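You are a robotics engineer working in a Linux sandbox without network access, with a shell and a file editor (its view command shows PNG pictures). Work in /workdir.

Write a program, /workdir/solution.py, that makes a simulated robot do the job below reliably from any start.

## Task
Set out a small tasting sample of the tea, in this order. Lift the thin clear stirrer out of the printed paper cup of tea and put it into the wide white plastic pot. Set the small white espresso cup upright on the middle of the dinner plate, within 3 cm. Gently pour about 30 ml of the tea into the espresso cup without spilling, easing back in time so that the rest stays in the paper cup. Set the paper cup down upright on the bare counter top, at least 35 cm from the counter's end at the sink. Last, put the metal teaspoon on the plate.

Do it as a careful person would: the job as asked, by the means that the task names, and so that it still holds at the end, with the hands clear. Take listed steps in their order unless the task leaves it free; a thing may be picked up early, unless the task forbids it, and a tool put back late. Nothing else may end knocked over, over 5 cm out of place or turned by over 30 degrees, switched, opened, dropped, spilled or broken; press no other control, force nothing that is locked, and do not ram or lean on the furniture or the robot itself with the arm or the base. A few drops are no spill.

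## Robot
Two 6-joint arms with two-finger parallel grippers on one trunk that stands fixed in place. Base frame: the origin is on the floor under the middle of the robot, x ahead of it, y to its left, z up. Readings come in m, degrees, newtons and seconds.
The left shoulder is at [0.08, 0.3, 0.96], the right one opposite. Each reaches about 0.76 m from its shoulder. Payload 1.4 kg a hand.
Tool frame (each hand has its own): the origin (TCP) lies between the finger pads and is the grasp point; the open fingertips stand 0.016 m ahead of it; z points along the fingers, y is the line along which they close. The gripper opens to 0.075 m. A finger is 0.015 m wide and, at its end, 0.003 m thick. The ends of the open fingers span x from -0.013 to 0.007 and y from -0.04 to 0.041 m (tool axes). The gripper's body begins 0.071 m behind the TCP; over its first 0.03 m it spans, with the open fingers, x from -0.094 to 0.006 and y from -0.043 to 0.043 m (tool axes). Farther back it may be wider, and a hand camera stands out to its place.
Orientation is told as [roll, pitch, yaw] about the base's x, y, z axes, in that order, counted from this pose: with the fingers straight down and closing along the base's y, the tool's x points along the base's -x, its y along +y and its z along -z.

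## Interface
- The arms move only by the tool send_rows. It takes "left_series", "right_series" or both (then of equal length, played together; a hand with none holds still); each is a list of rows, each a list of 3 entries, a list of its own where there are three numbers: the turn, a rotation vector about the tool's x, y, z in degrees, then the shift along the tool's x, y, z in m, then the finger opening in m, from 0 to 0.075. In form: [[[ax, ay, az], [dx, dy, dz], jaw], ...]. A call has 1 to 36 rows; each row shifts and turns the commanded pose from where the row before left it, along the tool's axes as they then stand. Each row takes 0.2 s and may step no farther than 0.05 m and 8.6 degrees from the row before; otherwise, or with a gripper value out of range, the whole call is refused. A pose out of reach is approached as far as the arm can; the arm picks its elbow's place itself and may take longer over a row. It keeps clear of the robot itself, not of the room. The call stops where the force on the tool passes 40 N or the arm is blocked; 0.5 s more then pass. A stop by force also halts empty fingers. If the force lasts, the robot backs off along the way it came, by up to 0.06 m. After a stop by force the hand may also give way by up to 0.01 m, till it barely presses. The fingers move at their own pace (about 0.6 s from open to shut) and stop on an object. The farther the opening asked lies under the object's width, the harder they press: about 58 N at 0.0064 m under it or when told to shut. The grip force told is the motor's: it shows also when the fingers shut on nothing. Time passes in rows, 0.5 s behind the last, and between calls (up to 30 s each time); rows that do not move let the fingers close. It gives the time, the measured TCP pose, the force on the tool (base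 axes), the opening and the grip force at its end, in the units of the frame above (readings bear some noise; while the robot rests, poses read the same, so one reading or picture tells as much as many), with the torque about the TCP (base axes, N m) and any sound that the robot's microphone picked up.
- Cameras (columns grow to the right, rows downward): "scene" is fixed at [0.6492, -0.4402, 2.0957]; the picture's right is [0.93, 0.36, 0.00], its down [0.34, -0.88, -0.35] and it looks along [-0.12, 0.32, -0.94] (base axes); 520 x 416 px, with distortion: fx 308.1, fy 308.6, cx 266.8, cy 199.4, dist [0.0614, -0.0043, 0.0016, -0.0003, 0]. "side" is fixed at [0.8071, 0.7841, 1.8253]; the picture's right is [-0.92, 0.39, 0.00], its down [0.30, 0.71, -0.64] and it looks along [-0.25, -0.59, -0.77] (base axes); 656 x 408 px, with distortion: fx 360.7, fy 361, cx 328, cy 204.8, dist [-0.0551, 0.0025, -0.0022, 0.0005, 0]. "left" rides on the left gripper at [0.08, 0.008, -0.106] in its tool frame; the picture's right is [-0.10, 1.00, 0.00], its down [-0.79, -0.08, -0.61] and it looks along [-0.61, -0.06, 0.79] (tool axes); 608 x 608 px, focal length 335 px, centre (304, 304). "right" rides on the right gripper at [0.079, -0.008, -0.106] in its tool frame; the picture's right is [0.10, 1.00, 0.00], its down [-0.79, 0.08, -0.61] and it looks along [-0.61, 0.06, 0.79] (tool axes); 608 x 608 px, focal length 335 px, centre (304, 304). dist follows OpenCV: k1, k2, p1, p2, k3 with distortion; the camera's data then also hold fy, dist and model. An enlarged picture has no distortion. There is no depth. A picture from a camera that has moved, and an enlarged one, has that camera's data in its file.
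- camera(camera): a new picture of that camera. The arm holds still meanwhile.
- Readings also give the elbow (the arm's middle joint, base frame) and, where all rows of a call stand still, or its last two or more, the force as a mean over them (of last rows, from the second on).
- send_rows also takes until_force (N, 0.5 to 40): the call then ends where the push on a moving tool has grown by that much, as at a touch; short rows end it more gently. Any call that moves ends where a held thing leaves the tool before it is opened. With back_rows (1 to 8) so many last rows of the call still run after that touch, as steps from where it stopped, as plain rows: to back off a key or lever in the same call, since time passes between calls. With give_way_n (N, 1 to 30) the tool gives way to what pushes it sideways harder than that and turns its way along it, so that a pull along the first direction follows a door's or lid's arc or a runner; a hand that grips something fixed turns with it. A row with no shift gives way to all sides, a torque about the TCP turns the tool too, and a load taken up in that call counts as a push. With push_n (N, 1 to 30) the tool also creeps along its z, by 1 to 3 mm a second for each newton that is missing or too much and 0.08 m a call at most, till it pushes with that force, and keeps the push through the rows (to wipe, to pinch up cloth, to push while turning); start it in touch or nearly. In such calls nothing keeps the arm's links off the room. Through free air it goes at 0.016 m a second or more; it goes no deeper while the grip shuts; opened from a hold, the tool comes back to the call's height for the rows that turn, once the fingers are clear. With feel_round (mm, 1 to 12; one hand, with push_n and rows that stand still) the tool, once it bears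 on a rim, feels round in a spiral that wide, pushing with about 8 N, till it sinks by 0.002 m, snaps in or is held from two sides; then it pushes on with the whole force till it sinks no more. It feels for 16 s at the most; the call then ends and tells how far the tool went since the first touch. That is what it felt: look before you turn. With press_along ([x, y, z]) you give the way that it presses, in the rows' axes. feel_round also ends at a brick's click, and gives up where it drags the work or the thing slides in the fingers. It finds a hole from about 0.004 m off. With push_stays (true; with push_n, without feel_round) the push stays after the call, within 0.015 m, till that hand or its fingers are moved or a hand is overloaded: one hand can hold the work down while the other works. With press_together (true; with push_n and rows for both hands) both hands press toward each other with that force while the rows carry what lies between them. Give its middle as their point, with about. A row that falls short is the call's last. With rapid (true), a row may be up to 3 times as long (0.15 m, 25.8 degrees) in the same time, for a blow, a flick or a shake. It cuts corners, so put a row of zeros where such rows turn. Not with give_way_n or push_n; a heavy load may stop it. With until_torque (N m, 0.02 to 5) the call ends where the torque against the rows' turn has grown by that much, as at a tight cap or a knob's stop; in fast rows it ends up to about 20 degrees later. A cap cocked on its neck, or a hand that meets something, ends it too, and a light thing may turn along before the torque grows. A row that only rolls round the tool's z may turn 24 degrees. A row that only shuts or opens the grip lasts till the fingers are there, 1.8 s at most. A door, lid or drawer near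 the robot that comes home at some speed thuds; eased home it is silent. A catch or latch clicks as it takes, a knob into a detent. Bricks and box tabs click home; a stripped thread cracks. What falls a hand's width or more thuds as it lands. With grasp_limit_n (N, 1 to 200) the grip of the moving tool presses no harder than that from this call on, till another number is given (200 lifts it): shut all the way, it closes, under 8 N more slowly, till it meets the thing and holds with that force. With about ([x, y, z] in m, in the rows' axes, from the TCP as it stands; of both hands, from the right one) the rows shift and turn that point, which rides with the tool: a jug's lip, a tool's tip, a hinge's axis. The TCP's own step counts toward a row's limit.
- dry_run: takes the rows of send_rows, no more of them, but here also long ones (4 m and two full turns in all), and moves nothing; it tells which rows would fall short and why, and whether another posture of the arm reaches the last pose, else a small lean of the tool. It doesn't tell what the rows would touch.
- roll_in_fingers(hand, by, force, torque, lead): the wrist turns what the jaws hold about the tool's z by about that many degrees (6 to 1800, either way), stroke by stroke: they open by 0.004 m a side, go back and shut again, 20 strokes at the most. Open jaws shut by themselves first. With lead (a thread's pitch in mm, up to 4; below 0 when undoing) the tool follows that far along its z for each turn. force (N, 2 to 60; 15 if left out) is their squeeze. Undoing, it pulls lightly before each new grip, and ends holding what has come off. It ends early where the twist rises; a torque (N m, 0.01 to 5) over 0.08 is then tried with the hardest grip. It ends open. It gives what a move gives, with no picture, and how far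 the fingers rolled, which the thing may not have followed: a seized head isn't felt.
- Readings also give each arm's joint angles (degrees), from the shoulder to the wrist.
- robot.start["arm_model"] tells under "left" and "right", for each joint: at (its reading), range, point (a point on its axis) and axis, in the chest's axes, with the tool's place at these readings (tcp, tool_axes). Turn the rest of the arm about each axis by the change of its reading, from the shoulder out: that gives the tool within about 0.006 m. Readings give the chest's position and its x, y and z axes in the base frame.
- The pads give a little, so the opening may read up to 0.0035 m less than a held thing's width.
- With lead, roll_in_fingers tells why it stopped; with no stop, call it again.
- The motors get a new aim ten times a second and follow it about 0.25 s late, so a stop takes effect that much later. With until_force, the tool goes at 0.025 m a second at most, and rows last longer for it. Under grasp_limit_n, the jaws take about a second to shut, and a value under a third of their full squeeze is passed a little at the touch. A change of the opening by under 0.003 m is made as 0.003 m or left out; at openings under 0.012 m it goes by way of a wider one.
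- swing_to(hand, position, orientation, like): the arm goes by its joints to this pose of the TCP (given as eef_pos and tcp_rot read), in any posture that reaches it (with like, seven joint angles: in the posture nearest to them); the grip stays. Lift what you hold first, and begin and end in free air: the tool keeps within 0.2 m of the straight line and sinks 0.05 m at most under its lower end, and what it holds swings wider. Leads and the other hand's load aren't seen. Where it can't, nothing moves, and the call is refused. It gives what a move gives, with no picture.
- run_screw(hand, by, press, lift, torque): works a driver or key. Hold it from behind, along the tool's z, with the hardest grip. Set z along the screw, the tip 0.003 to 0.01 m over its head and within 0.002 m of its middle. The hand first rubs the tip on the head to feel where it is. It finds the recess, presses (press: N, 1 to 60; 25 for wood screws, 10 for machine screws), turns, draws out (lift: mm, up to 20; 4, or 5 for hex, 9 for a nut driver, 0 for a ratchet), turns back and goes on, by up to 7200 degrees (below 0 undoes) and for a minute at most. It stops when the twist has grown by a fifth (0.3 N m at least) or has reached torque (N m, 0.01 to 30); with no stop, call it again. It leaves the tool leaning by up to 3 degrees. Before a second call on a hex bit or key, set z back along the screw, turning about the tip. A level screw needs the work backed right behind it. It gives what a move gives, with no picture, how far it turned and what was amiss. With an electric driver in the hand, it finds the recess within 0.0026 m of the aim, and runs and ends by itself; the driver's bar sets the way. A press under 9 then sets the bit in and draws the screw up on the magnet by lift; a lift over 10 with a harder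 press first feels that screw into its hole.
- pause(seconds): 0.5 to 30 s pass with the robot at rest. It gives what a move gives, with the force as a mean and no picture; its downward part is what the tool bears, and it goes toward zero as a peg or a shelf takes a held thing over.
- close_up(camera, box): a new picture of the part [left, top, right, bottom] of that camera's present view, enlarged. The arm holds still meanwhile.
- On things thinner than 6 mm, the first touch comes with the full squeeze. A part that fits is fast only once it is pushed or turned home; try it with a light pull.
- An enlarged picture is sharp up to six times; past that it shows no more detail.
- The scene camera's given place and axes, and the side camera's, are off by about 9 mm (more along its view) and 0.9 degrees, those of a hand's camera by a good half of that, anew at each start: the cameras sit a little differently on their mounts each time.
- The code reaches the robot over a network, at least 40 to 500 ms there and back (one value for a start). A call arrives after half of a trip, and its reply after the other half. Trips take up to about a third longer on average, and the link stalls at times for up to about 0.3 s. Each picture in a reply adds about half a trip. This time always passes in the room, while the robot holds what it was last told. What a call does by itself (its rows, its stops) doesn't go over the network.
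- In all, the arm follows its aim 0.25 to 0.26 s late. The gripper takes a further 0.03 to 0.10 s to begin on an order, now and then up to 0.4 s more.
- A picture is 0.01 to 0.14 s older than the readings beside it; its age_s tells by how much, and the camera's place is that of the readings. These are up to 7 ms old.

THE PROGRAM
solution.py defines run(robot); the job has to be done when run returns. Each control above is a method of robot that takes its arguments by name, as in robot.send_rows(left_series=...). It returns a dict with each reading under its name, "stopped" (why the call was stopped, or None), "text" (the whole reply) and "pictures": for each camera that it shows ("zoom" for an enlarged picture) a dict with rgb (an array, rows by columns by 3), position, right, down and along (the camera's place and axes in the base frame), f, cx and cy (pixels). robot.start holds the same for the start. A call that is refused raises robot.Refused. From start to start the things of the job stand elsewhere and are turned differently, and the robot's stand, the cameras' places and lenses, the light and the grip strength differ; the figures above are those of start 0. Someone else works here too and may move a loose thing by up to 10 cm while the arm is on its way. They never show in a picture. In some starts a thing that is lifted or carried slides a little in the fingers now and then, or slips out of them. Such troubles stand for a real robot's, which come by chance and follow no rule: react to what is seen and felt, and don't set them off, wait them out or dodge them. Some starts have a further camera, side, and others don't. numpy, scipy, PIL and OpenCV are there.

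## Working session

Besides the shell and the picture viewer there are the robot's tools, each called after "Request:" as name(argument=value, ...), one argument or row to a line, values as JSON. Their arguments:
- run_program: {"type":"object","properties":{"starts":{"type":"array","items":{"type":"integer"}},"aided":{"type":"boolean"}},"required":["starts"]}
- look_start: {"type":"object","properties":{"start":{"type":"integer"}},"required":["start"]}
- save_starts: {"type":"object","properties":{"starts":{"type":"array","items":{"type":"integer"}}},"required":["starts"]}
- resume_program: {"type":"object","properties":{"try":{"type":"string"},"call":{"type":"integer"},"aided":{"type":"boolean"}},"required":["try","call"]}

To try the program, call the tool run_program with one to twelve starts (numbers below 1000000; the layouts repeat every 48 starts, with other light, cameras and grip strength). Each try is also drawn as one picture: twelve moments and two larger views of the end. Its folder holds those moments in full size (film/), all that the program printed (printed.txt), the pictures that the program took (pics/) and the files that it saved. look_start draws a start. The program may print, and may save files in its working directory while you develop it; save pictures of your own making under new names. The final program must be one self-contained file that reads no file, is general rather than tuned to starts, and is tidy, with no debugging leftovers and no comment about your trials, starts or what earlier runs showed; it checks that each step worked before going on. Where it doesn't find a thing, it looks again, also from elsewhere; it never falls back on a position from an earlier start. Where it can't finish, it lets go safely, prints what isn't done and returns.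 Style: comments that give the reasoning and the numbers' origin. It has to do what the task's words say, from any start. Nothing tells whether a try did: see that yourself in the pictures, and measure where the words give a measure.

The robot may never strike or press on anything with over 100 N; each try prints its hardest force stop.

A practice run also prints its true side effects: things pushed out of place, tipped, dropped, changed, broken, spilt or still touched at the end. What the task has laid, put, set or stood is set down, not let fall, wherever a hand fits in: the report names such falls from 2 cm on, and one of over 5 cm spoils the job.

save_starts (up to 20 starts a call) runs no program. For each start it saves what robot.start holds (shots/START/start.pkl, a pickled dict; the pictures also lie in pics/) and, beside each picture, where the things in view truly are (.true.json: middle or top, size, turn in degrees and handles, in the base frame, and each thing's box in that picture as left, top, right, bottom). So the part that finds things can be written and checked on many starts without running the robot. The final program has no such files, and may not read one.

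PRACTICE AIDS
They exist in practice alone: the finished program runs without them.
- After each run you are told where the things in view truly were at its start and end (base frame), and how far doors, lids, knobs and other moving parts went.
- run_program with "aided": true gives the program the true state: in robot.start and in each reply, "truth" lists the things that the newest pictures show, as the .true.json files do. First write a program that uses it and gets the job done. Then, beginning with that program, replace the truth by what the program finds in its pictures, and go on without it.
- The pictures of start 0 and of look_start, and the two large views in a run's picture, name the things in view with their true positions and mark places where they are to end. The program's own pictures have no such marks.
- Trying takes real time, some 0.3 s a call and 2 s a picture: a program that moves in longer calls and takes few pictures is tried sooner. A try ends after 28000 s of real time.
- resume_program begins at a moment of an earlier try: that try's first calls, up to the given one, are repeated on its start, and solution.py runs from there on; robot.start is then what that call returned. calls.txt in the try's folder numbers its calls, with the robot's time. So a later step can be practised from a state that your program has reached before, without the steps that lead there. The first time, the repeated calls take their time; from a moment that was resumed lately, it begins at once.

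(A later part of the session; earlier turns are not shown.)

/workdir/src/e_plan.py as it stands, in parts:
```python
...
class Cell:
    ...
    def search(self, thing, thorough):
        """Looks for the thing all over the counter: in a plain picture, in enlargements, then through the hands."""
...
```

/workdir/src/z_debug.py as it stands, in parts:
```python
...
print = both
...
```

```bash
cd /workdir && sed -n 1,230p src/f_job.py
```

```text
# ---------------------------------------------------------------------------- the job
SAMPLE = 30.0     # millilitres
HIGH, LOW = 0.02, 0.011   # of the paper cup's wall over the espresso cup's rim: on the way, and while it pours
RISE = 0.04       # things travel this high: over the plate's 24 mm border, and no higher

Stage = namedtuple("Stage", "way reading grip")   # of the pour, at its deepest tilt


class Job(Cell):
    """The steps. Each has a test on the map; the first step whose test fails is the next to be
    done, and the map is renewed after every attempt. So a slip or a moved thing just leads to
    another attempt from the state that is then seen."""

    def __init__(self, robot):
        super().__init__(robot)
        self.tea = None          # millilitres in all,
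        self.sample = 0.0        # and of them in the espresso cup
        self.unread = False      # whether tea may have flowed since that was read
        self.last_stage = None   # of the pour, while the paper cup stays in the same hand
        self.steps = [
            ("put the stirrer into the pot", lambda: self.stirrer.vessel is self.pot, self.move_stirrer),
            ("set the espresso cup on the plate", self.espresso_is_set, self.move_espresso),
            ("pour the sample", lambda: self.sample > SAMPLE - 4, self.pour),
            ("set the paper cup down", self.cup_is_away, self.move_cup),
            ("put the teaspoon on the plate", lambda: self.on_plate(self.spoon, 0.09), self.move_spoon)]

    def on_plate(self, thing, within):
        return (thing.seen and self.plate.seen and not self.holder(thing)
                and np.linalg.norm((thing.place - self.plate.place)[:2]) < within)

    def off_centre(self, poses):
        """How far the espresso cup is from the plate's middle: by its axis, or by its middle with the handle."""
        middles = carry(poses, np.array([[0, 0, 0], [0.01, 0, 0]]))
        return np.linalg.norm((middles - self.plate.place)[..., :2], axis=-1).max(-1)

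    def espresso_is_set(self):
        return self.on_plate(self.espresso, 0.03) and self.off_centre(self.espresso.pose) < 0.028

    def cup_is_away(self):
        return (self.cup.seen and not self.holder(self.cup) and not self.on_plate(self.cup, 0.14)
                and self.cup.place[1] - self.cup.radius > self.end + 0.35)

    def undone(self):
        return [(name, action) for name, done, action in self.steps if not done()]

    def work(self):
        self.first_survey()
        attempts = {}
        while self.undone():
            name, action = self.undone()[0]
            attempts[name] = attempts.get(name, 0) + 1
            if attempts[name] > 8:
                raise Trouble(f"eight attempts to {name} have failed")
            self.stage = name  # DEBUG
            try:
                action()
            except Trouble as trouble:
                print(f"While trying to {name}: {trouble}.")
                self.recover()
            self.survey()

    # -- keeping the map

    def stand_clear(self):
        for arm in self.arms:
            if arm.load is None:
                self.rest(arm)

    def first_survey(self):
        self.stand_clear()
        self.locate([self.plate])
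        self.need(self.plate)
        self.front, self.end = counter_edges(self.overhead.chart(), self.plate)
        self.survey()
        for thing in self.landmarks():   # plans at full stretch need to know the arm
            self.calibrate(self.nearest_arm(thing))

    def survey(self):
        """Clears the scene camera's view and looks at everything; with a load in hand, only at where it is to go."""
        loaded = next((arm for arm in self.arms if arm.load is not None), None)
        self.stand_clear()
        if loaded is not None:
            goals = {self.stirrer: [self.pot], self.espresso: [self.plate]}.get(loaded.load, [self.plate, self.espresso])
            self.step_aside(loaded, goals[0], 0.03)
            self.locate(goals, thorough=False)
            if not all(goal.seen for goal in goals):
                self.park_load()
                return self.survey()
        else:
            self.locate([self.plate, self.pot, self.cup, self.espresso, self.spoon])
            chart = self.overhead.chart()
            room = bare_room(chart, self.front, self.end)
            self.bare = np.dstack([chart.ground[..., :2], room])[::8, ::8].reshape(-1, 3)
            self.find_stirrer()
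        if self.unread and self.espresso.seen:
            self.sample, self.unread = self.contents(self.espresso), False
        self.note("map", None, None, None, None, None, None)  # DEBUG

    def contents(self, vessel):
        """Millilitres of tea in a standing vessel. A view from aslant tells the level best; the
        scene camera's from above also shows a little tea on the floor."""
        for seen in filter(None, (self.look_into(vessel), vessel)):
            level = tea_level(seen.view, seen)
            self.note("level", None, seen.view, level and placed(circle(seen.inside(level), level, 60), rigid(place=seen.place)), seen, (level or 0, level and vessel.holds(level) or 0, seen is vessel), None)  # DEBUG
            if level and seen is not vessel: self.note("overhead level", None, None, None, None, vessel.holds(tea_level(vessel.view, vessel) or 0.003), None)  # DEBUG
            if level:
                return vessel.holds(level)
        return 0.0

    def find_stirrer(self):
        """In the paper cup or the pot, else on the counter, else in those two as a hand sees them from aslant."""
        vessels = [vessel for vessel in (self.cup, self.pot) if vessel.seen]
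        self.stirrer = (self.stirrer_in({vessel: vessel for vessel in vessels}) or self.stirrer_on_counter()
                        or self.stirrer_in({vessel: self.look_into(vessel) for vessel in vessels}) or Stirrer())

    def stirrer_in(self, looks):
        """An empty vessel scores under 8. Once the stirrer has been seen in the pot, it stays there."""
        best, found = 15.0, None
        for vessel, seen in looks.items():
            pose, match = leaning_stirrer(seen.view, seen) if seen else (None, 0)
            if seen: self.note("stirrer", None, seen.view, (carry(pose, Stirrer.hull), None), vessel, match, pose)  # DEBUG
            if match > best or seen and self.stirrer.vessel is vessel is self.pot:
                best, found = match, Stirrer(shifted(pose, vessel.place - seen.place), vessel)
        return found

    def stirrer_on_counter(self):
        """Of its 115 mm the vessels may hide half; crumbs score up to 35, and the counter's edges gleam like it."""
        chart = self.overhead.fine_chart((self.front, self.end), (self.front + 0.5, self.end + 0.55))
        chart = chart.without(*[carry(t.pose, t.hull) for t in self.standing() if t is not self.stirrer])
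        pose, match = lying_stirrer(chart, self.front + 0.01, self.end + 0.01)
        self.note("stirrer", None, chart, (carry(pose, FallenStirrer.hull), None), self.stirrer, match, pose)  # DEBUG
        return FallenStirrer(pose) if match > 45 else None

    @staticmethod
    def need(*things):
        for thing in things:
            if not thing.seen:
                raise Trouble(f"the {thing.name} is nowhere to be seen")

    def aim(self, arm, *things):
        """Looks through the hand: at the grip, at the thing that the hand is to meet, and at what stands next to it."""
        for last_look in (False, True):
            view = arm.picture()
            if isinstance(arm.load, Vessel):
                arm.check_grip(view)
            fits, shares = arm.sight(view, things[0]) if things else (True, {})
            moved = [t for t in things if t in shares and (shares[t] < 0.2 or t is things[0] and not fits)]
            if not moved:
                return
            if last_look:
                raise Trouble(f"the {moved[0].name} is no longer where it was")
            self.misreading.widen()
            self.call("pause", seconds=0.6)   # a stretched arm may still have been swaying

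    # -- taking and setting down

    def take(self, thing, arm, grasp, grip, rise):
        """Looks from above, from close by and from the grasp itself, for the thing may be moved meanwhile."""
        if arm is None:
            raise Trouble(f"neither arm can reach the {thing.name} and take it on")
        landmark = thing.vessel or thing
        self.calibrate(arm)
        arm.jaw, ready = thing.opening, backed(grasp, *thing.approach)
        self.travel(arm, self.vantage(arm, ready, 0.04, 0.03 if thing.vessel else 0.06))
        self.aim(arm, landmark)
        arm.slide(ready)
        arm.exit = thing.approach
        if isinstance(thing, Flat):   # from so close, reflections may drown most edges; the first look then has to do
            if arm.sight(arm.picture(), thing).shares.get(thing, 1) < 0.12:
                raise Trouble(f"the {thing.name} is no longer where it was")
            arm.settle(ready, 0.004, 2)
            arm.touch_down(grasp)
        else:
            self.aim(arm, landmark)
            arm.settle(ready, 0.005, 1)
            arm.slide(grasp, 0.06)
            self.aim(arm, landmark)
            arm.settle(grasp, 0.0025, 2)
        arm.set_jaw(thing.shut, grasp_limit_n=thing.squeeze)
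        # The thing stays as it stood, but for being centred between the pads.
        arm.load, arm.grip = thing, np.linalg.inv(arm.pose) @ grasp @ grip
        arm.grip[1, 3] = grip[1, 3]
        if not arm.holding():
            raise Trouble(f"the fingers have missed the {thing.name}")
        arm.slide(shifted(arm.pose, rise * UP), 0.06)
        arm.exit = None
        if isinstance(thing, Vessel):
            self.aim(arm)

    def put(self, arm, poses, costs, rise, *landmarks):
        """Sets the load down at the best of the poses, feeling for the surface, and lets go."""
        thing = arm.load

        def best_tool():
            grips, awry = thing.landings(arm.grip)
            cost = self.placing(thing, poses, costs, rise)(arm, grips) + awry
            if not np.isfinite(cost).any():
                raise Trouble(f"the {thing.name} cannot be set down as it is held")
            pose, grip = np.unravel_index(cost.argmin(), cost.shape)
            return poses[pose] @ np.linalg.inv(grips[grip])

        if landmarks:
            self.travel(arm, self.vantage(arm, best_tool(), 0.12 if thing is self.stirrer else 0.07, rise + 0.01))
            self.aim(arm, *landmarks)
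        self.travel(arm, backed(best_tool(), thing.glide, rise))
        if thing is not self.stirrer:   # from over the pot, the camera looks past it
            self.aim(arm, *landmarks)
        tool = best_tool()
        arm.settle(backed(tool, thing.glide, rise), 0.005, 2)
        if thing is self.stirrer:   # too light to be felt
            arm.slide(tool, 0.06)
            arm.settle(tool, 0.003, 2)
        else:
            arm.touch_down(tool)
        held = arm.pose @ arm.grip
        thing.pose = held if thing is self.stirrer else rigid(about(2, bearing(held[:3, 0])), held[:3, 3])
        arm.exit = thing.approach
        self.release(arm)

    def release(self, arm):
        if arm.load is not None:
            opening, arm.load, arm.grip = arm.load.parting, None, None
            arm.set_jaw(opening)
        if arm.exit:
            way, arm.exit = arm.exit, None
            arm.slide(backed(arm.pose, *way), 0.06)

    def recover(self):
```

```bash
cd /workdir && sed -n 231,450p src/f_job.py; cat src/z_debug.py
```

```text
        """After trouble, a hand that still feels its load rights and lifts it; an empty one opens and backs out."""
        for arm in self.arms:
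            if arm.load is None or not arm.holding():
                self.release(arm)
            else:
                arm.exit, held = None, arm.pose @ arm.grip
                if isinstance(arm.load, Vessel):
                    held = rigid(Rotation.align_vectors(UP, held[:3, 2])[0].as_matrix() @ held[:3, :3], held[:3, 3])
                arm.slide(shifted(held, 0.03 * UP) @ np.linalg.inv(arm.grip), 0.05)

    def park_load(self, keep=None):
        """Sets down on bare counter whatever a hand holds, other than `keep`."""
        for arm in [arm for arm in self.arms if arm.load not in (None, keep)]:
            if arm.load is self.stirrer:
                self.put(arm, *self.stirrer_poses(), self.pot.height + 0.012)
            elif arm.load is self.cup:
                self.put(arm, *self.cup_poses(arm), RISE)
            else:
                spots, crowded = self.bare_spots(0.06)
                k, angle = combinations(np.arange(0, len(spots), 3), np.arange(0, 360, 20))
                self.put(arm, rigid(about(2, angle), spots[k.astype(int)]), crowded[k.astype(int)], RISE)

    def move(self, thing, poses, costs, *landmarks):
        """Takes a thing from the counter to one of the poses. Where no one grasp suits both ends,
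        it is set down halfway, to be taken anew in the next attempt."""
        self.need(thing, *landmarks)
        self.park_load(keep=thing)
        weigh, arm = self.placing(thing, poses, costs, RISE), self.holder(thing)
        if arm is None:
            cost, *plan = self.best_grasp(thing, weigh, RISE)
            if cost > 2.5:
                halfway = self.stopovers(thing, weigh, RISE)
                if len(halfway[0]):
                    detour, *first_leg = self.best_grasp(thing, self.placing(thing, *halfway, RISE), RISE)
                    if detour < cost + 0.5:
                        plan, (poses, costs), landmarks = first_leg, halfway, ()
            self.note("plan", plan[0], None, None, thing, cost, plan[1])  # DEBUG
            self.take(thing, *plan, RISE)
        elif not np.isfinite(weigh(arm, thing.landings(arm.grip)[0])).any():
            self.park_load()
            return
        self.put(self.holder(thing), poses, costs, RISE, *landmarks)

    # -- the five steps

    def stirrer_poses(self):
        """Its foot 4 mm over the pot's floor and off to one side, slanting, so that it has little way to the rim."""
        lean, slant, spin = combinations(np.arange(0, 360, 15), [25, 35, 45], np.arange(-120, 121, 15))
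        foot = self.pot.place + (self.pot.floor + 0.004) * UP - 0.018 * heading(lean)
        poses = rigid(about(2, lean) @ about(1, slant) @ about(2, spin), foot) @ self.stirrer.from_feet[:, None]
        return np.concatenate(poses), np.tile((45 - slant) / 80, len(poses))

    def move_stirrer(self):
        self.need(self.pot, self.stirrer)
        self.park_load(keep=self.stirrer)
        poses, over_pot = self.stirrer_poses(), self.pot.height + 0.012
        if not self.holder(self.stirrer):
            rise = self.cup.height + 0.012 if self.stirrer.vessel else RISE
            cost, *plan = self.best_grasp(self.stirrer, self.placing(self.stirrer, *poses, over_pot), rise)
            self.note("plan", plan[0], None, None, self.stirrer, cost, plan[1])  # DEBUG
            self.take(self.stirrer, *plan, rise)
        self.put(self.holder(self.stirrer), *poses, over_pot, self.pot)

    def move_espresso(self):
        """To the plate's middle. Beyond 675 mm from the shoulder the pouring arm has little play
        left, so on such a plate it stands 15 mm short, at need 20."""
        to_arm = (self.nearest_arm(self.plate).root - self.plate.place) * [1, 1, 0]
        angle, short = combinations(np.arange(0, 360, 6), [0, 0.005, 0.01, 0.015, 0.02])
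        poses = rigid(about(2, angle), self.plate.place + self.plate.floor * UP + short[:, None] * unit(to_arm))
        off = self.off_centre(poses)
        costs = 40 * np.abs(short - np.clip(np.linalg.norm(to_arm) - 0.675, 0, 0.015)) + 100 * np.maximum(off - 0.02, 0)
        self.move(self.espresso, poses[off < 0.0255], costs[off < 0.0255], self.plate)

    def pouring(self, tilt, toward, lip, clearance):
        """The paper cup's pose when tilted that way, over the point of its rim that lies `lip` degrees from its x.

        A brisk stream flies 12 mm ahead, but a thin one clings to the wall and leaves it slanting
        backward. So from 45 degrees on the lip is 12 mm past the espresso cup's axis, and just so
        high that the wall clears the near rim. Upright, the cup waits beside it at travelling height.
        """
        cup, tilt = self.cup, np.asarray(tilt, float)
        taper = np.degrees(np.arctan2(*(cup.profile[1] - cup.profile[0])))
        drop = (self.espresso.radius + 0.012) / np.tan(np.radians(np.maximum(tilt, 45) + taper))
        low, waiting = self.espresso.height + clearance + drop, np.clip(1 - tilt / 45, 0, 1)
        height, past = low + waiting * (RISE + cup.height - self.plate.floor - low), 0.012 - 0.066 * waiting
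        axes = about(2, toward) @ about(1, tilt) @ about(2, -lip)
        spout = self.espresso.place + height[..., None] * UP + past[..., None] * heading(toward)
        return rigid(axes, spout - (axes @ (cup.radius * heading(lip) + cup.height * UP)[..., None])[..., 0])

    def pour(self):
        """One stage of the pour: tilts to an angle, waits till the flow has died down and eases back.

        A degree is worth 4 ml, and the tilt may be told up to 2 degrees wrong. So the first stage aims
        short, the survey reads what it gave, and the next goes on from the same angle of the hand.
        """
        cup = self.cup
        self.need(self.plate, self.espresso, cup)
        self.park_load(keep=cup)
        if not self.holder(cup):
            # Unseen, take it for well filled: then the stages can only fall short.
            self.tea, self.last_stage = (self.contents(cup) or cup.holds(0.7 * cup.height)) + self.sample, None

        def tilt_for(sample):
            return cup.tilt_that_leaves(max(self.tea - sample, 5))

        onset, final = tilt_for(self.sample), tilt_for(SAMPLE)
        # The stream misses the lower finger by 20 mm at 65 degrees from straight ahead; nearer
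        # the front needs steeper fingers, which reach less far.
        toward, lip = combinations(np.arange(0, 360, 7.5), np.outer([1, -1], [55, 60, 65, 70, 75, 80]).ravel())
        poses = self.pouring(np.array([0, onset / 2, onset - 9, final + 2]), toward[:, None], lip[:, None],
                             np.array([HIGH, HIGH, HIGH, LOW]))

        def weigh(arm, grips):
            tools = poses[:, None] @ np.linalg.inv(grips)[:, None]
            return self.strain(arm, tools, cup.shut, cup, grips[:, None], cup) + ((np.abs(lip[:, None]) - 55) / 28) ** 2

        if not self.holder(cup):
            cost, *plan = self.best_grasp(cup, weigh, RISE)
            self.note("plan", plan[0], None, None, cup, cost, plan[1])  # DEBUG
            self.take(cup, *plan, RISE)
        arm = self.holder(cup)
        cost = weigh(arm, arm.grip[None])[:, 0]
        if not np.isfinite(cost).any():
            self.park_load()
            raise Trouble("the paper cup cannot be tilted as it is held")
        if self.last_stage and not np.isfinite(cost[self.last_stage.way]):
            self.last_stage = None
        way = self.last_stage.way if self.last_stage else cost.argmin()

        def tools(tilts, clearance):
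            return self.pouring(tilts, toward[way], lip[way], clearance) @ np.linalg.inv(arm.grip)

        def tip(to, clearance, spin):
            tilts = np.linspace(tilt_of(arm.pose @ arm.grip), to, 6)[1:]
            arm.go(np.concatenate([arm.pose[None], tools(tilts, clearance)]), 0.08, spin, keep_lag=clearance == LOW)

        self.note("pour", arm, None, None, cup, (self.tea, onset, final, toward[way], lip[way], cost.min(), arm.solve(tools([0, onset / 2, onset - 7, final + 2], LOW))[1].min(), 1000 * np.linalg.norm((self.plate.place - arm.root)[:2]), 1000 * np.linalg.norm((self.espresso.place - self.plate.place)[:2])), None)  # DEBUG
        self.travel(arm, tools(0, HIGH))
        self.aim(arm, self.plate, self.espresso)
        try:
            tip(onset - 9, HIGH, 14)
            self.aim(arm, self.plate, self.espresso)
            tip(onset - 5, LOW, 8)
            # The squeezed rim forms a spout, over which the tea runs a little early.
            error, wanted = -0.6, SAMPLE - 0.45 * (SAMPLE - self.sample)
            if self.last_stage:
                has_slid = turn_between(self.last_stage.grip, arm.grip) > 3   # less is the measurement's scatter
                error = tilt_of(arm.from_readings(self.last_stage.reading) @ (self.last_stage.grip if has_slid else arm.grip)) - onset
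                wanted = SAMPLE if self.sample > 3 else wanted   # with no flow yet, the error may be larger still
            self.unread = True
            tip(tilt_for(wanted) + error, LOW, 5)
            self.last_stage = Stage(way, arm.reading(), arm.grip)
            self.note("tilt", arm, None, None, cup, (wanted, error, tilt_for(wanted) + error, tilt_of(arm.pose @ arm.grip)), None)  # DEBUG
            self.note("film", arm, arm.picture(), None, cup, 0, None)  # DEBUG
            self.call("pause", seconds=2.0)
            self.note("film", arm, arm.picture(), None, cup, 0, None)  # DEBUG
        finally:
            if arm.holding():
                tip(min(tilt_of(arm.pose @ arm.grip), onset - 10), HIGH - 0.005, 10)
                self.note("film", arm, arm.picture(), None, cup, 0, None)  # DEBUG
                tip(0, HIGH, 18)

    def cup_poses(self, arm):
        """On bare counter with its whole rim 40 cm from the end, out of the way of the spoon's trip."""
        spots, crowded = self.bare_spots(0.045)
        far = spots[:, 1] - self.cup.radius > self.end + 0.39
        spots, costs = spots[far], crowded[far] + np.linalg.norm(spots[far] - arm.pose[:3, 3], axis=1)
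        lane = self.plate.place - np.arange(0.1, 0.35, 0.05)[:, None] * heading(arm.azimuth_of(self.plate.place))
        lane = np.vstack([lane] + [self.spoon.place] * self.spoon.seen)
        costs += 8 * np.maximum(0.16 - np.linalg.norm(spots[:, None] - lane, axis=-1).min(1), 0)
        k, aside = combinations(np.arange(len(spots)), [-25, 0, 25])
        k = k.astype(int)
        return rigid(about(2, arm.azimuth_of(spots[k]) + aside), spots[k]), costs[k]

    def move_cup(self):
        self.need(self.cup)
        self.park_load(keep=self.cup)
        if not self.holder(self.cup):
            def weigh(arm, grips):
                return self.placing(self.cup, *self.cup_poses(arm), RISE)(arm, grips)

            self.take(self.cup, *self.best_grasp(self.cup, weigh, RISE)[1:], RISE)
        self.park_load()

    def move_spoon(self):
        """Beside the espresso cup, wholly inside the plate's edge, with its ends on the slope of the border."""
        angle, beside, along = combinations(np.arange(0, 360, 7.5), [-0.07, -0.062, -0.055, 0.055, 0.062, 0.07],
                                            [-0.028, -0.014, 0, 0.014, 0.028])
        poses = rigid(about(2, angle), self.plate.place + beside[:, None] * heading(angle + 90) + along[:, None] * heading(angle))
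        hulls = carry(poses, self.spoon.hull)
        poses = shifted(poses, (self.plate.surface(hulls) - hulls[..., 2]).max(1)[:, None] * UP)
        out = np.linalg.norm((hulls - self.plate.place)[..., :2], axis=-1).max(1)
        posts = np.array(self.espresso.posts())
        gap = (np.linalg.norm(hulls[:, :, None, :2] - posts[:, :2], axis=-1) - posts[:, 2]).min((1, 2))
        fits = (gap > 0.008) & (out < self.plate.radius - 0.005)
        costs = np.exp(-gap / 0.008) + 15 * (out - 0.09)
        self.move(self.spoon, poses[fits], costs[fits], self.plate, self.espresso)


def run(robot):
    job = Job(robot)
    try:
        job.work()
    except (Trouble, robot.Refused) as trouble:
        print(f"Giving up: {trouble}.")
        for wind_up in (job.recover, job.park_load, job.stand_clear):
            try:
                wind_up()
            except (Trouble, robot.Refused) as trouble:
                print(f"While letting go: {trouble}.")
    for name, _ in job.undone():
        print(f"Not done: {name}.")
    if not job.undone():
        print(f"All done; the sample reads {job.sample:.0f} ml.")


import pickle, time, traceback
np.set_printoptions(suppress=True, linewidth=200)
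_call = Cell.call
LOG = []
LEADS = []
T0 = time.time()
def call(s, name, **kw):
    r = _call(s, name, **kw)
    tag = getattr(s, 'stage', 'start')
    LOG.append((name, {k: v for k, v in kw.items() if 'series' not in k}, {k: v for k, v in r.items() if k != 'text'} if name != 'send_rows' else {'text': r['text']}, {k: v for k, v in s.readings.items() if k not in ('pictures', 'text')}, tag))
    if name == 'send_rows':
        h = 'right' if 'right_series' in kw else 'left'; a = s.arms[h == 'left']
        out('%d t=%.1f' % (len(LOG) - 1, r['time_s']), h[0], len(kw[h + '_series']), a.pose[:3, 3].round(4), r[h + '_tcp_rot'], 'F', r[h + '_contact_force'], 'w', r[h + '_gripper_width'], r[h + '_gripper_force'],
            *[l for l in r['text'].split('\n') if l and not l.startswith(('left_', 'right_', 'chest', 'time')) and 'joints allow' not in l], r['stopped'] or '')
    return r
LINES = []
def out(*a): LINES.append(' '.join(map(str, a)))
def both(*a): out(*a); _print(*a)
_print = print
print = both
def note(s, kind, arm, view, outline, thing, share, T):
    n = len(LOG) - 1
    if view is not None and outline is not None:
        im = view.rgb[:, :, ::-1].astype(np.uint8).copy(); im[view.clear < .5] //= 2
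        for u in view.project(outline[0]): cv2.circle(im, (int(u[0] * 16), int(u[1] * 16)), 12, (0, 255, 0), -1, cv2.LINE_AA, 4)
        cv2.imwrite('dbg_%03d_%s_%s.jpg' % (n, kind, thing.name.split()[0]), im)
    if kind == 'film':
        v = view.moved(arm.pose); out('  %d film' % n, *np.r_[v.eye, v.axes.ravel(), s.espresso.place, tilt_of(arm.pose @ arm.grip)].round(4))
    elif kind == 'lead':
        J = arm.inverse(share[1])[0]; now = arm.inverse(arm.reading())[0]
        LEADS.append((n, arm.side, getattr(arm.load, 'name', None), share[0], J, arm.inverse(arm.command)[0], now))
        LINES[-1] += ' miss %s' % ((arm.reading() - share[1][-1])[:3, 3] * 1000).round()
    elif kind == 'sight':
        out('  %d sight' % n, thing.name, 'ok' if share[0] else 'FAIL', {t.name.split()[0]: round(float(v), 2) for t, v in share[1].items()}, 'z %.1f' % np.linalg.norm(share[2][:6]), 'change', ((T[:3, 3] - arm.pose[:3, 3]) * 1000).round(1), np.degrees(rotvec_of(T[:3, :3] @ arm.pose[:3, :3].T)).round(1), 'off', ((T[:3, 3] - arm.reading()[:3, 3]) * 1000).round())
    elif kind == 'grip': out('  %d grip' % n, thing.name, round(share, 2), (T[:3, 3] * 1000).round(1), np.degrees(rotvec_of(T[:3, :3])).round(1))
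    elif kind in ('examine', 'peak'):
        out('  %d' % n, kind, thing.name, round(float(share), 2), T[:3, 3].round(4), bearing(T[:3, 0]).round())
        if kind == 'peak' and thing.name == 'teaspoon': cv2.imwrite('chart_%03d.png' % n, view.rgb[:, :, ::-1].astype(np.uint8))
    elif kind == 'stirrer': out('  %d stirrer in' % n, thing.name, round(float(share), 2), 'lean', bearing(T[:3, 2]).round(), tilt_of(T).round())
    elif kind == 'plan':
        if T is not None: out('  plan', thing.name, arm.side, round(share, 2), 'az', bearing(T[:3, 2]).round(), 'pitch', (tilt_of(T) - 90).round())
    elif kind == 'map': dump(s, 'state_%03d.pkl' % len(LOG)); out('  map tea', s.tea and round(s.tea, 1), 'sample', round(s.sample, 1), 'handle', s.espresso.pose is not None and bearing(s.espresso.pose[:3, 0]).round(), 'front/end %.3f %.3f' % (s.front, s.end), 'real %.0f' % (time.time() - T0))
    else: out('  %d ' % n + kind, np.round(share, 4 if kind == 'level' else 2))
def dump(s, name):
    keep = s.robot, s.steps, s.readings
    s.robot = s.steps = None; s.readings = {k: v for k, v in s.readings.items() if k != 'pictures'}
    labs = [(t.view, t.view.lab, t.view.clear) for t in (s.plate, s.pot, s.cup, s.espresso, s.spoon) if t.view is not None]
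    for v, _, c in labs: v.lab, v.clear = None, np.packbits(c > .5, axis=1)
    pickle.dump(s, open(name, 'wb')); s.robot, s.steps, s.readings = keep
    for v, l, c in labs: v.lab, v.clear = l, c
import sys, types
if __name__ != 'solution':
    _m = sys.modules['solution'] = types.ModuleType('solution')
    for _n, _c in list(globals().items()):
        if isinstance(_c, type) and _c.__module__ == __name__: _c.__module__ = 'solution'; setattr(_m, _n, _c)
class Unp(pickle.Unpickler):
    def find_class(s, m, n): return globals()[n] if n in globals() and not m.startswith(('numpy', 'builtins', 'collections')) else super().find_class(m, n)
def restore(robot, name):
    import types
    old = Unp(open(name, 'rb')).load(); old.robot = robot
    for v in {id(t.view): t.view for t in (old.plate, old.pot, old.cup, old.espresso, old.spoon) if t.view is not None}.values():
        v.clear = np.unpackbits(v.clear, axis=1)[:, :v.rgb.shape[1]].astype(np.float32)
        v.lab = cv2.GaussianBlur(cv2.cvtColor(v.rgb.astype(np.float32) / 255, cv2.COLOR_RGB2Lab), (0, 0), 0.8)
    d = dict(old.__dict__); init = Cell.__init__; Cell.__init__ = lambda *a: None
    Job.__init__(old, robot); Cell.__init__ = init; d.pop('steps'); old.__dict__.update(d)
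    return old
Cell.call, Cell.note = call, note
_run = run
def run(robot):
    try: _run(robot)
    except Exception: both(traceback.format_exc())
    finally:
        open('trace.txt', 'w').write('\n'.join(LINES) + '\n')
        for e in LOG:
            for p in e[2].get('pictures', {}).values(): p['rgb'] = cv2.imencode('.png', p['rgb'])[1]
        pickle.dump(LOG, open('log.pkl', 'wb')); pickle.dump(LEADS, open('leads.pkl', 'wb'))
```

```bash
cd /workdir && cat src/y_drop.py; cat runs/026_start121/printed.txt; grep -n -B22 -A6 "slipped" runs/026_start121/trace.txt | cut -c1-220 | head -120
```

```text
# practice only: lets a thing fall on its way
import random
DROP, DONE = random.choice(['espresso cup', 'paper cup']), []
_go = Arm.go
def go(s, path, speed, spin, keep_lag=False):
    if s.load is not None and s.load.name == DROP and len(path) > 25 and not DONE:
        DONE.append(1); k = int(len(path) * random.choice([0.07, random.uniform(0.1, 0.9)]))
        _go(s, path[:k], speed, spin); jaw = s.jaw; s.set_jaw(0.075); s.set_jaw(jaw)
        s.cell.readings = dict(s.cell.readings, stopped='left the tool')
        raise Trouble('dropped on purpose')
    return _go(s, path, speed, spin, keep_lag)
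Arm.go = go
While trying to set the espresso cup on the plate: the espresso cup has slipped out of the fingers.
While trying to pour the sample: dropped on purpose.
All done; the sample reads 34 ml.
56-42 t=69.0 r 4 [ 0.6425 -0.4307  1.0116] [-64.3, -41.1, 76.8] F [1.0, 0.5, -2.5] w 0.0249 0.0  miss [ 2. -1. 12.]
57-43 t=73.4 r 18 [ 0.1722 -0.6096  1.0859] [1.0, -27.4, -69.6] F [-0.1, 2.9, -4.5] w 0.0746 0.0  miss [-1.  0.  6.]
58-  44 examine dinner plate 1.0 [ 0.7195 -0.1523  0.85  ] 0.0
59-  45 examine plastic pot 0.91 [ 0.6848 -0.4735  0.85  ] 0.0
60-  46 examine paper cup 0.75 [ 0.5416 -0.4036  0.85  ] 0.0
61-  47 examine espresso cup 0.99 [ 0.4721 -0.2398  0.85  ] -20.0
62-  48 examine teaspoon 0.6 [ 0.4275 -0.4275  0.85  ] -18.0
63-  49 stirrer in paper cup -4.18 lean 131.0 15.0
64-  49 stirrer in plastic pot 63.62 lean 76.0 53.0
65-  map tea None sample 0.0 handle -20.0 front/end 0.300 -0.597 real 168
66-  plan espresso cup right 0.39 az -2.0 pitch 32.0
67-50 t=82.3 r 14 [ 0.3846 -0.2367  0.9993] [0.2, -60.3, -2.0] F [1.2, -0.9, 0.5] w 0.0746 0.2  miss [ 1. -0. 10.]
68-  51 sight espresso cup ok {'espresso': 0.91, 'dinner': 0.8, 'plastic': 0.94, 'paper': 0.69} z 1.5 change [-1.3 -5.2  1.3] [-0.  -0.4 -0.1] off [-10.  -6.   2.]
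69-52 t=85.2 r 8 [ 0.4255 -0.2362  0.9342] [-0.6, -59.1, -0.2] F [-0.6, 1.0, 2.1] w 0.0746 0.1  miss [2. 2. 5.]
70-  53 sight espresso cup ok {'espresso': 0.87, 'dinner': 0.61, 'plastic': 0.8, 'paper': 0.71} z 0.7 change [ 0.5  1.8 -0.1] [ 0.  -0.   0.2] off [-10.  -3.   1.]
71-54 t=87.2 r 3 [ 0.4249 -0.2382  0.9297] [0.0, -58.4, -1.5] F [0.2, 0.2, 1.3] w 0.0746 0.1  miss [ 2. -0.  0.]
72-55 t=89.4 r 7 [ 0.4717 -0.2382  0.9003] [-0.1, -59.1, -1.1] F [-3.7, -0.2, 1.0] w 0.0746 0.1  miss [4. 1. 6.]
73-  56 sight espresso cup ok {'espresso': 0.83, 'dinner': 0.66, 'plastic': 0.87, 'paper': 0.98} z 0.7 change [-1.2  0.3  0.2] [ 0.  -0.1 -0. ] off [-11.  -1.   2.]
74-57 t=91.4 r 3 [ 0.4701 -0.2397  0.8971] [-0.8, -58.6, -0.3] F [-2.8, -0.3, 0.6] w 0.0746 0.0  miss [ 2. -0.  3.]
75-58 t=92.8 r 3 [ 0.4667 -0.2391  0.8935] [-1.0, -57.5, -0.5] F [-2.5, -1.2, -0.4] w 0.0746 0.2  miss [-1.  1. -1.]
76-59 t=94.8 r 1 [ 0.4674 -0.2391  0.8934] [-1.1, -57.7, -0.6] F [-4.8, -0.8, 0.8] w 0.0572 20.4 
77-60 t=96.7 r 6 [ 0.4697 -0.2382  0.9447] [-0.1, -59.5, -1.5] F [1.1, 0.2, -2.0] w 0.0541 0.1 stopped in row 6 (right hand): the held thing left the tool; the commanded pose is now the measured one stopped in row 6 (rig
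78:While trying to set the espresso cup on the plate: the espresso cup has slipped out of the fingers.
79-61 t=97.8 r 1 [ 0.4698 -0.2386  0.9445] [-0.1, -59.5, -1.5] F [-0.5, -0.3, 0.6] w 0.075 0.0 
80-62 t=100.0 r 7 [ 0.4262 -0.237   0.9882] [1.1, -61.0, -2.7] F [3.0, 1.0, 0.5] w 0.075 0.0  miss [ 1. -0.  9.]
81-63 t=103.8 r 15 [ 0.1742 -0.6124  1.0831] [1.2, -26.8, -69.7] F [-0.4, 2.9, -2.0] w 0.075 0.0  miss [ 1. -2.  3.]
82-  64 examine dinner plate 1.0 [ 0.7195 -0.1523  0.85  ] 0.0
83-  65 examine plastic pot 0.92 [ 0.6848 -0.4735  0.85  ] 0.0
84-  66 examine paper cup 0.74 [ 0.5411 -0.4038  0.85  ] 0.0
```

```bash
cd /workdir && cat runs/026_start122/printed.txt; tail -60 runs/026_start122/trace.txt | cut -c1-220
```

```text
While trying to set the espresso cup on the plate: dropped on purpose.
While trying to set the espresso cup on the plate: the espresso cup is nowhere to be seen.
While trying to set the espresso cup on the plate: the espresso cup is no longer where it was.
While trying to set the espresso cup on the plate: the espresso cup is no longer where it was.
While trying to set the espresso cup on the plate: the espresso cup is no longer where it was.
While trying to set the espresso cup on the plate: the espresso cup is no longer where it was.
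While trying to set the espresso cup on the plate: the espresso cup is no longer where it was.
While trying to set the espresso cup on the plate: the espresso cup is no longer where it was.
Giving up: eight attempts to set the espresso cup on the plate have failed.
Not done: set the espresso cup on the plate.
Not done: pour the sample.
Not done: set the paper cup down.
Not done: put the teaspoon on the plate.
  map tea None sample 0.0 handle 22.0 front/end 0.333 -0.692 real 723
  plan espresso cup left inf az 4.0 pitch 28.0
197 t=245.4 l 18 [0.685  0.359  1.0009] [2.4, -65.2, 1.6] F [-6.5, -0.3, -0.7] w 0.075 0.1  miss [ 3. -4.  8.]
  198 sight espresso cup FAIL {'espresso': 0.32} z 2.1 change [-21.    1.9 -13.3] [-0.2  2.1  0.3] off [ -9.   5. -14.]
  200 sight espresso cup FAIL {'espresso': 0.42} z 3.0 change [-10.5 -35.9 -16. ] [-2.   2.4 -1.7] off [  1. -33. -17.]
While trying to set the espresso cup on the plate: the espresso cup is no longer where it was.
201 t=251.8 l 18 [0.1707 0.6131 1.0894] [3.6, -28.7, 67.3] F [2.2, 4.1, 2.0] w 0.075 0.0  miss [-2.  3. 10.]
  202 examine dinner plate 0.97 [ 0.6696 -0.3157  0.85  ] 0.0
  203 examine plastic pot 0.88 [ 0.7065 -0.5859  0.85  ] 0.0
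  204 examine paper cup 0.87 [ 0.5706 -0.4952  0.85  ] 0.0
  205 examine espresso cup 0.54 [0.7711 0.3688 0.85  ] 22.0
  206 examine teaspoon 0.69 [ 0.4738 -0.4756  0.85  ] 100.0
  207 peak espresso cup 0.63 [ 0.5048 -0.2868  0.85  ] 0.0
  207 peak espresso cup 0.61 [ 0.8899 -0.0045  0.85  ] 0.0
  207 peak espresso cup 0.6 [0.6651 0.3663 0.85  ] 0.0
  207 peak espresso cup 0.6 [0.7632 0.3663 0.85  ] 0.0
  208 examine espresso cup 0.38 [ 0.5025 -0.284   0.85  ] 0.0
  209 examine espresso cup 0.34 [ 0.8895 -0.002   0.85  ] 0.0
  210 examine espresso cup 0.47 [0.6632 0.363  0.85  ] 0.0
  211 examine espresso cup 0.51 [0.7716 0.3682 0.85  ] 0.0
  212 examine espresso cup 0.5 [0.7709 0.369  0.85  ] 22.0
  216 peak espresso cup 0.55 [ 0.5073 -0.2839  0.85  ] 0.0
  216 peak espresso cup 0.26 [ 0.6494 -0.6281  0.85  ] 0.0
  216 peak espresso cup 0.25 [ 0.3462 -0.626   0.85  ] 0.0
  216 peak espresso cup 0.23 [ 0.7736 -0.6281  0.85  ] 0.0
  217 examine espresso cup 0.38 [ 0.506 -0.282  0.85 ] 0.0
  218 examine espresso cup 0.18 [ 0.6472 -0.6274  0.85  ] 0.0
  219 examine espresso cup 0.22 [ 0.3488 -0.6259  0.85  ] 0.0
  220 examine espresso cup 0.55 [0.7712 0.3686 0.85  ] 22.0
  221 stirrer in paper cup -0.05 lean 123.0 31.0
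  221 stirrer in plastic pot 55.37 lean 62.0 53.0
  map tea None sample 0.0 handle 22.0 front/end 0.333 -0.692 real 815
  plan espresso cup left inf az 4.0 pitch 28.0
222 t=267.6 l 18 [0.6823 0.3614 1.0024] [2.4, -65.2, 1.5] F [-5.7, -0.2, -0.3] w 0.075 0.0  miss [-0. -1.  9.]
  223 sight espresso cup FAIL {'espresso': 0.37} z 2.0 change [-23.9   1.5 -12.7] [-0.3  2.1  0.3] off [-12.   5. -14.]
  225 sight espresso cup FAIL {'espresso': 0.39} z 1.9 change [-23.9   2.7 -12.6] [-0.1  2.2  0.3] off [-12.   6. -14.]
While trying to set the espresso cup on the plate: the espresso cup is no longer where it was.
226 t=273.9 l 18 [0.1702 0.6142 1.0875] [3.6, -28.4, 67.5] F [1.1, -3.7, -5.4] w 0.075 0.0  miss [-3.  4.  8.]
  227 examine dinner plate 0.97 [ 0.6696 -0.3157  0.85  ] 0.0
  228 examine plastic pot 0.87 [ 0.7065 -0.5859  0.85  ] 0.0
  229 examine paper cup 0.87 [ 0.5706 -0.4952  0.85  ] 0.0
  230 examine espresso cup 0.53 [0.7712 0.3685 0.85  ] 22.0
  231 examine teaspoon 0.69 [ 0.4738 -0.4755  0.85  ] 100.0
  232 peak espresso cup 0.63 [ 0.5048 -0.2868  0.85  ] 0.0
  232 peak espresso cup 0.6 [0.6651 0.3663 0.85  ] 0.0
  232 peak espresso cup 0.6 [ 0.8899 -0.0045  0.85  ] 0.0
  232 peak espresso cup 0.59 [0.7632 0.3639 0.85  ] 0.0
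  233 examine espresso cup 0.33 [ 0.5027 -0.2852  0.85  ] 0.0
  234 examine espresso cup 0.5 [0.6635 0.3627 0.85  ] 0.0
  235 examine espresso cup 0.33 [ 0.8895 -0.002   0.85  ] 0.0
  236 examine espresso cup 0.51 [0.7711 0.3687 0.85  ] 0.0
  237 examine espresso cup 0.55 [0.7711 0.3686 0.85  ] 22.0
  238 stirrer in paper cup -0.05 lean 123.0 31.0
  238 stirrer in plastic pot 55.1 lean 62.0 53.0
  map tea None sample 0.0 handle 24.0 front/end 0.333 -0.692 real 885
Giving up: eight attempts to set the espresso cup on the plate have failed.
Not done: set the espresso cup on the plate.
Not done: pour the sample.
Not done: set the paper cup down.
Not done: put the teaspoon on the plate.
```

```bash
cd /workdir && grep -l "left the tool" runs/*/trace.txt runs/*/calls.txt 2>/dev/null | head -30; echo; grep -h "While\|Giving" runs/01[5-9]*/printed.txt runs/02[0-2]*/printed.txt | sort | uniq -c | sort -rn; ls shots | wc -l; ls shots | sort -n | tr '\n' ' '; cat > t.py <<'E'
import glob,re,numpy as np,collections,ast
ex=collections.defaultdict(list); si=collections.defaultdict(list); gr=collections.defaultdict(list); dw=[]
for f in sorted(glob.glob('runs/02[1-6]*/trace.txt')):
    if '122' in f: continue
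    L=open(f).read().split('\n')
    for i,l in enumerate(L):
        m=re.match(r'\s+\d+ examine ([a-z ]+) ([\d.]+)',l)
        if m: ex[m[1]].append(float(m[2]))
        m=re.match(r'\s+\d+ sight ([a-z ]+) (ok|FAIL) (\{.*?\})',l)
        if m:
            d=ast.literal_eval(m[3]); k=m[1].split()[0]
            if k in d: si[m[1]].append(d[k])
        m=re.match(r'\s+\d+ grip ([a-z ]+) ([\d.]+)',l)
        if m: gr[m[1]].append(float(m[2]))
        if ' tilt [' in l:
            a=re.search(r't=([\d.]+)',L[i-1]); 
            for k in L[i+1:]:
                b=re.search(r't=([\d.]+) \w (\d+)',k)
                if b: dw.append(float(b[1])-float(a[1])-0.2*int(b[2])-0.5); break
for n,D in (('examine',ex),('sight',si),('grip',gr)):
    for k,v in D.items(): print(n,k,len(v),np.histogram(v,[0,.3,.4,.5,.55,.6,.65,.7,.8,.9,1.01])[0])
print(np.round(dw,1))
E
python t.py
```

```text
runs/009_start12/trace.txt
runs/021_start5/trace.txt
runs/024_start103/trace.txt
runs/026_start121/trace.txt

      5 While trying to set the paper cup down: the paper cup cannot be set down as it is held.
      5 While trying to set the espresso cup on the plate: the espresso cup is no longer where it was.
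      5 While trying to set the espresso cup on the plate: neither arm can reach the espresso cup and take it on.
      2 While trying to set the espresso cup on the plate: the dinner plate is no longer where it was.
      2 While trying to put the teaspoon on the plate: the teaspoon has slipped out of the fingers.
      1 While trying to put the teaspoon on the plate: the teaspoon is no longer where it was.
      1 While trying to put the teaspoon on the plate: the fingers have missed the teaspoon.
      1 While letting go: the paper cup cannot be set down as it is held.
      1 Giving up: five attempts to set the paper cup down have failed.
      1 Giving up: five attempts to set the espresso cup on the plate have failed.
      1 Giving up: five attempts to pour the sample have failed.
56
0 1 3 4 5 6 7 8 9 10 11 12 13 14 15 16 17 18 19 20 21 22 23 24 25 26 27 28 29 30 31 32 33 34 35 36 37 38 39 40 41 42 43 44 45 47 48 49 51 52 53 54 55 56 57 59 examine dinner plate 365 [  0   0   0   0   0   0   0  19   0 346]
examine plastic pot 252 [  2   0   0   0   0   0   2  21  46 181]
examine paper cup 304 [  3  12   4   0   3  12  17  80 148  25]
examine espresso cup 380 [  3   0   1   0   4   2   9 106  87 168]
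examine teaspoon 260 [ 2  6  7  6 56 60 26 96  1  0]
sight dinner plate 390 [  0   0   1   0   3   0   1  15  98 272]
sight paper cup 246 [  0   0   0   0   0   2   4  46 166  28]
sight plastic pot 39 [ 0  0  0  0  0  0  3  8 18 10]
sight espresso cup 102 [ 6  0  0  2  3  1  4 25 42 19]
sight teaspoon 68 [ 2  1  3  2  8 11  8 23 10  0]
sight stirrer 44 [7 8 0 6 0 3 0 5 7 8]
grip espresso cup 88 [ 0  0  0  0  0  0  0 24 57  7]
grip paper cup 189 [ 0  0  2  1  3 13 21 69 66 14]
[3.6 3.6 3.6 3.6 3.5 3.8 3.9 3.6 3.5 3.6 3.6 5.5 5.4 5.1 5.1 5.  5.  8.
 7.9 8.  8.  3.9 3.6 3.9 3.5 3.6 4.5 4.6 2.8 2.9 2.8 2.8 3.3 3.5 3.5 3.5
 2.9 2.9 4.1 4.1 3.6 3.6 3.7 3.4 5.  5.  2.8 3.  2.8 2.8 3.3 3.3 3.8 3.8
 2.8 2.8 2.7 2.8 3.3 3.3 2.8 2.8 3.5 3.5]
```

```bash
cd /workdir && cat fake.py dry.py ed.py
```

```text
"""kinematic stand-in for the robot: catches exceptions and infeasible poses without pictures"""
import numpy as np, copy
from tools import *
class Fake:
    class Refused(Exception): pass
    def __init__(s,start):
        s.start=load(start); s.r={k:v for k,v in s.start.items() if k!='pictures'}; s.r['text']=''; s.rows=0; s.cmd={}; s.soft=lambda h,p,R:(p,R); s.calls=0
    def send_rows(s,**kw):
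        for h in ('left','right'):
            if h+'_series' not in kw: continue
            p,R=s.cmd.get(h) or pose(s.r,h); rows=kw[h+'_series']; assert 1<=len(rows)<=36
            for a,d,j in rows:
                if np.linalg.norm(a)>8.6 or np.linalg.norm(d)>.05 or not 0<=j<=.075: raise s.Refused(str((a,d,j)))
                p=p+R@d; R=R@Rot.from_rotvec(a,degrees=True).as_matrix()
            s.cmd[h]=(p,R); p,R=s.soft(h,p,R)
            s.r=dict(s.r); s.r[h+'_eef_pos']=p.round(5).tolist(); s.r[h+'_tcp_rot']=Rot.from_matrix(R@R0).as_euler('xyz',degrees=True).round(3).tolist(); s.r[h+'_gripper_width']=j
        s.r['time_s']+=.2*len(rows)+.8; s.calls+=1
        return s.r
    def pause(s,seconds): return s.r
    def camera(s,camera): return {'pictures':{camera:s.start['pictures'][camera]},'stopped':None,'text':''}
    def close_up(s,camera,box): return {'pictures':{'zoom':s.start['pictures'][camera]},'stopped':None,'text':''}
"""dry run of the job's planning on a kinematic fake, with the truth in place of the pictures"""
import sys, time, traceback, numpy as np, importlib
import tools, fake
import solution as S
from solution import *
S.print=lambda *a: S.out(*a)
def dry(start, verbose=False):
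    S.LINES.clear(); S.LOG.clear()
    T=tools.truth(start); rb=fake.Fake(start); job=S.Job(rb)
    def pos(n): t=T[n]; return np.array(t.get('centre',t.get('top')))
    cup=pos('paper cup'); 
    ey=T['espresso cup']['yaw']
    job.plate.pose=rigid(place=[*pos('dinner plate')[:2],.85]); job.pot.pose=rigid(place=[*pos('plastic pot')[:2],.85]); job.cup.pose=rigid(place=[*cup[:2],.85])
    job.espresso.pose=rigid(about(2,ey),[*(pos('espresso cup')-.01*heading(ey))[:2],.85])
    if 'teaspoon' in T: job.spoon.pose=rigid(about(2,T['teaspoon']['yaw']),[*pos('teaspoon')[:2],.85])
    else: return 'nospoon'
    job.stirrer.pose=rigid(about(2,-38.)@about(1,28.),job.cup.place+[0,0,.005]-.02*heading(-38.)); job.stirrer.vessel=job.cup
    for t in job.standing(): t.seen=True
    job.tea=75.
    chart=job.overhead.chart(); job.front,job.end=counter_edges(chart,job.plate)
    room=bare_room(chart,job.front,job.end); job.bare=np.dstack([chart.ground[...,:2],room])[::8,::8].reshape(-1,3)
    job.locate=lambda *a,**k:None
    end=job.end; job.end=-9.
    job.aim=lambda *a,**k:None
    def find():
        if np.linalg.norm((job.stirrer.place-job.pot.place)[:2])<.04: job.stirrer.vessel=job.pot
    def survey():
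        loaded=next((a for a in job.arms if a.load is not None),None)
        for a in job.arms:
            if a is not loaded: job.rest(a)
        if loaded is None: find()
        else: job.step_aside(loaded,job.pot if loaded.load is job.stirrer else job.plate,.03)
        if job.unread: job.sample,job.unread=job.contents(job.espresso),False
    job.survey=survey
    def contents(v):
        job.look_into(v)
        return 70. if v is job.cup else 17. if job.sample==0 else 30.
    job.contents=contents
    def cal(arm):
        if arm.calibrated: return
        middle=np.mean([t.place for t in job.landmarks()],axis=0); arm.jaw=OPEN
        job.travel(arm,arm.facing(arm.azimuth_of(middle),.36,COUNTER+.25,48)); arm.calibrated=True
    job.calibrate=cal
    def first():
        for a in job.arms: job.rest(a)
        job.end=end; [job.calibrate(job.nearest_arm(t)) for t in job.landmarks()]
    job.first_survey=first
    for a in job.arms:
        a.sight=lambda *x:Sighting(False,{}); a.picture=lambda:job.overhead.lens
        a.holding=lambda a=a:a.load is not None
        a.touch_down=lambda goal,a=a:a.slide(goal,.04)
    def soft(h,p,R):
        a=job.arms[h=='left']; c=a.inverse(rigid(R,p))[0]; q=a.inverse(a.reading())[0]
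        T=a.forward(c-np.clip(c-q,*LEAD)); return T[:3,3],T[:3,:3]
    rb.soft=soft
    t0=time.time(); res='ok'
    try: job.work()
    except Exception as e: res=traceback.format_exc() if not isinstance(e,Trouble) else str(e)
    info=[l.strip() for l in S.LINES if l.startswith(('  plan','While','  pour')) or 'lookout' in l or ' pour ' in l]
    if verbose: print('\n'.join(S.LINES))
    return '%s | sim %.0f s, %d calls, cpu %.0f s\n     '%(res,rb.r['time_s'],rb.calls,time.time()-t0)+'\n     '.join(info)
print=S._print
if __name__=='__main__':
    ss=[int(a) for a in sys.argv[1:]]
    for s in ss or [s for s in tools.starts() if s<48]: print(s,dry(s,len(ss)==1),flush=True)
def sub(f,old,new,count=1):
    f='src/'+f; s=open(f).read(); assert s.count(old)>=1,(f,old[:60]); assert count==0 or s.count(old)==count,(f,old[:60],s.count(old)); open(f,'w').write(s.replace(old,new))
def between(f,a,b,new):
    f='src/'+f; s=open(f).read(); i=s.index(a); j=s.index(b,i) if b else len(s); open(f,'w').write(s[:i]+new+s[j:])
```

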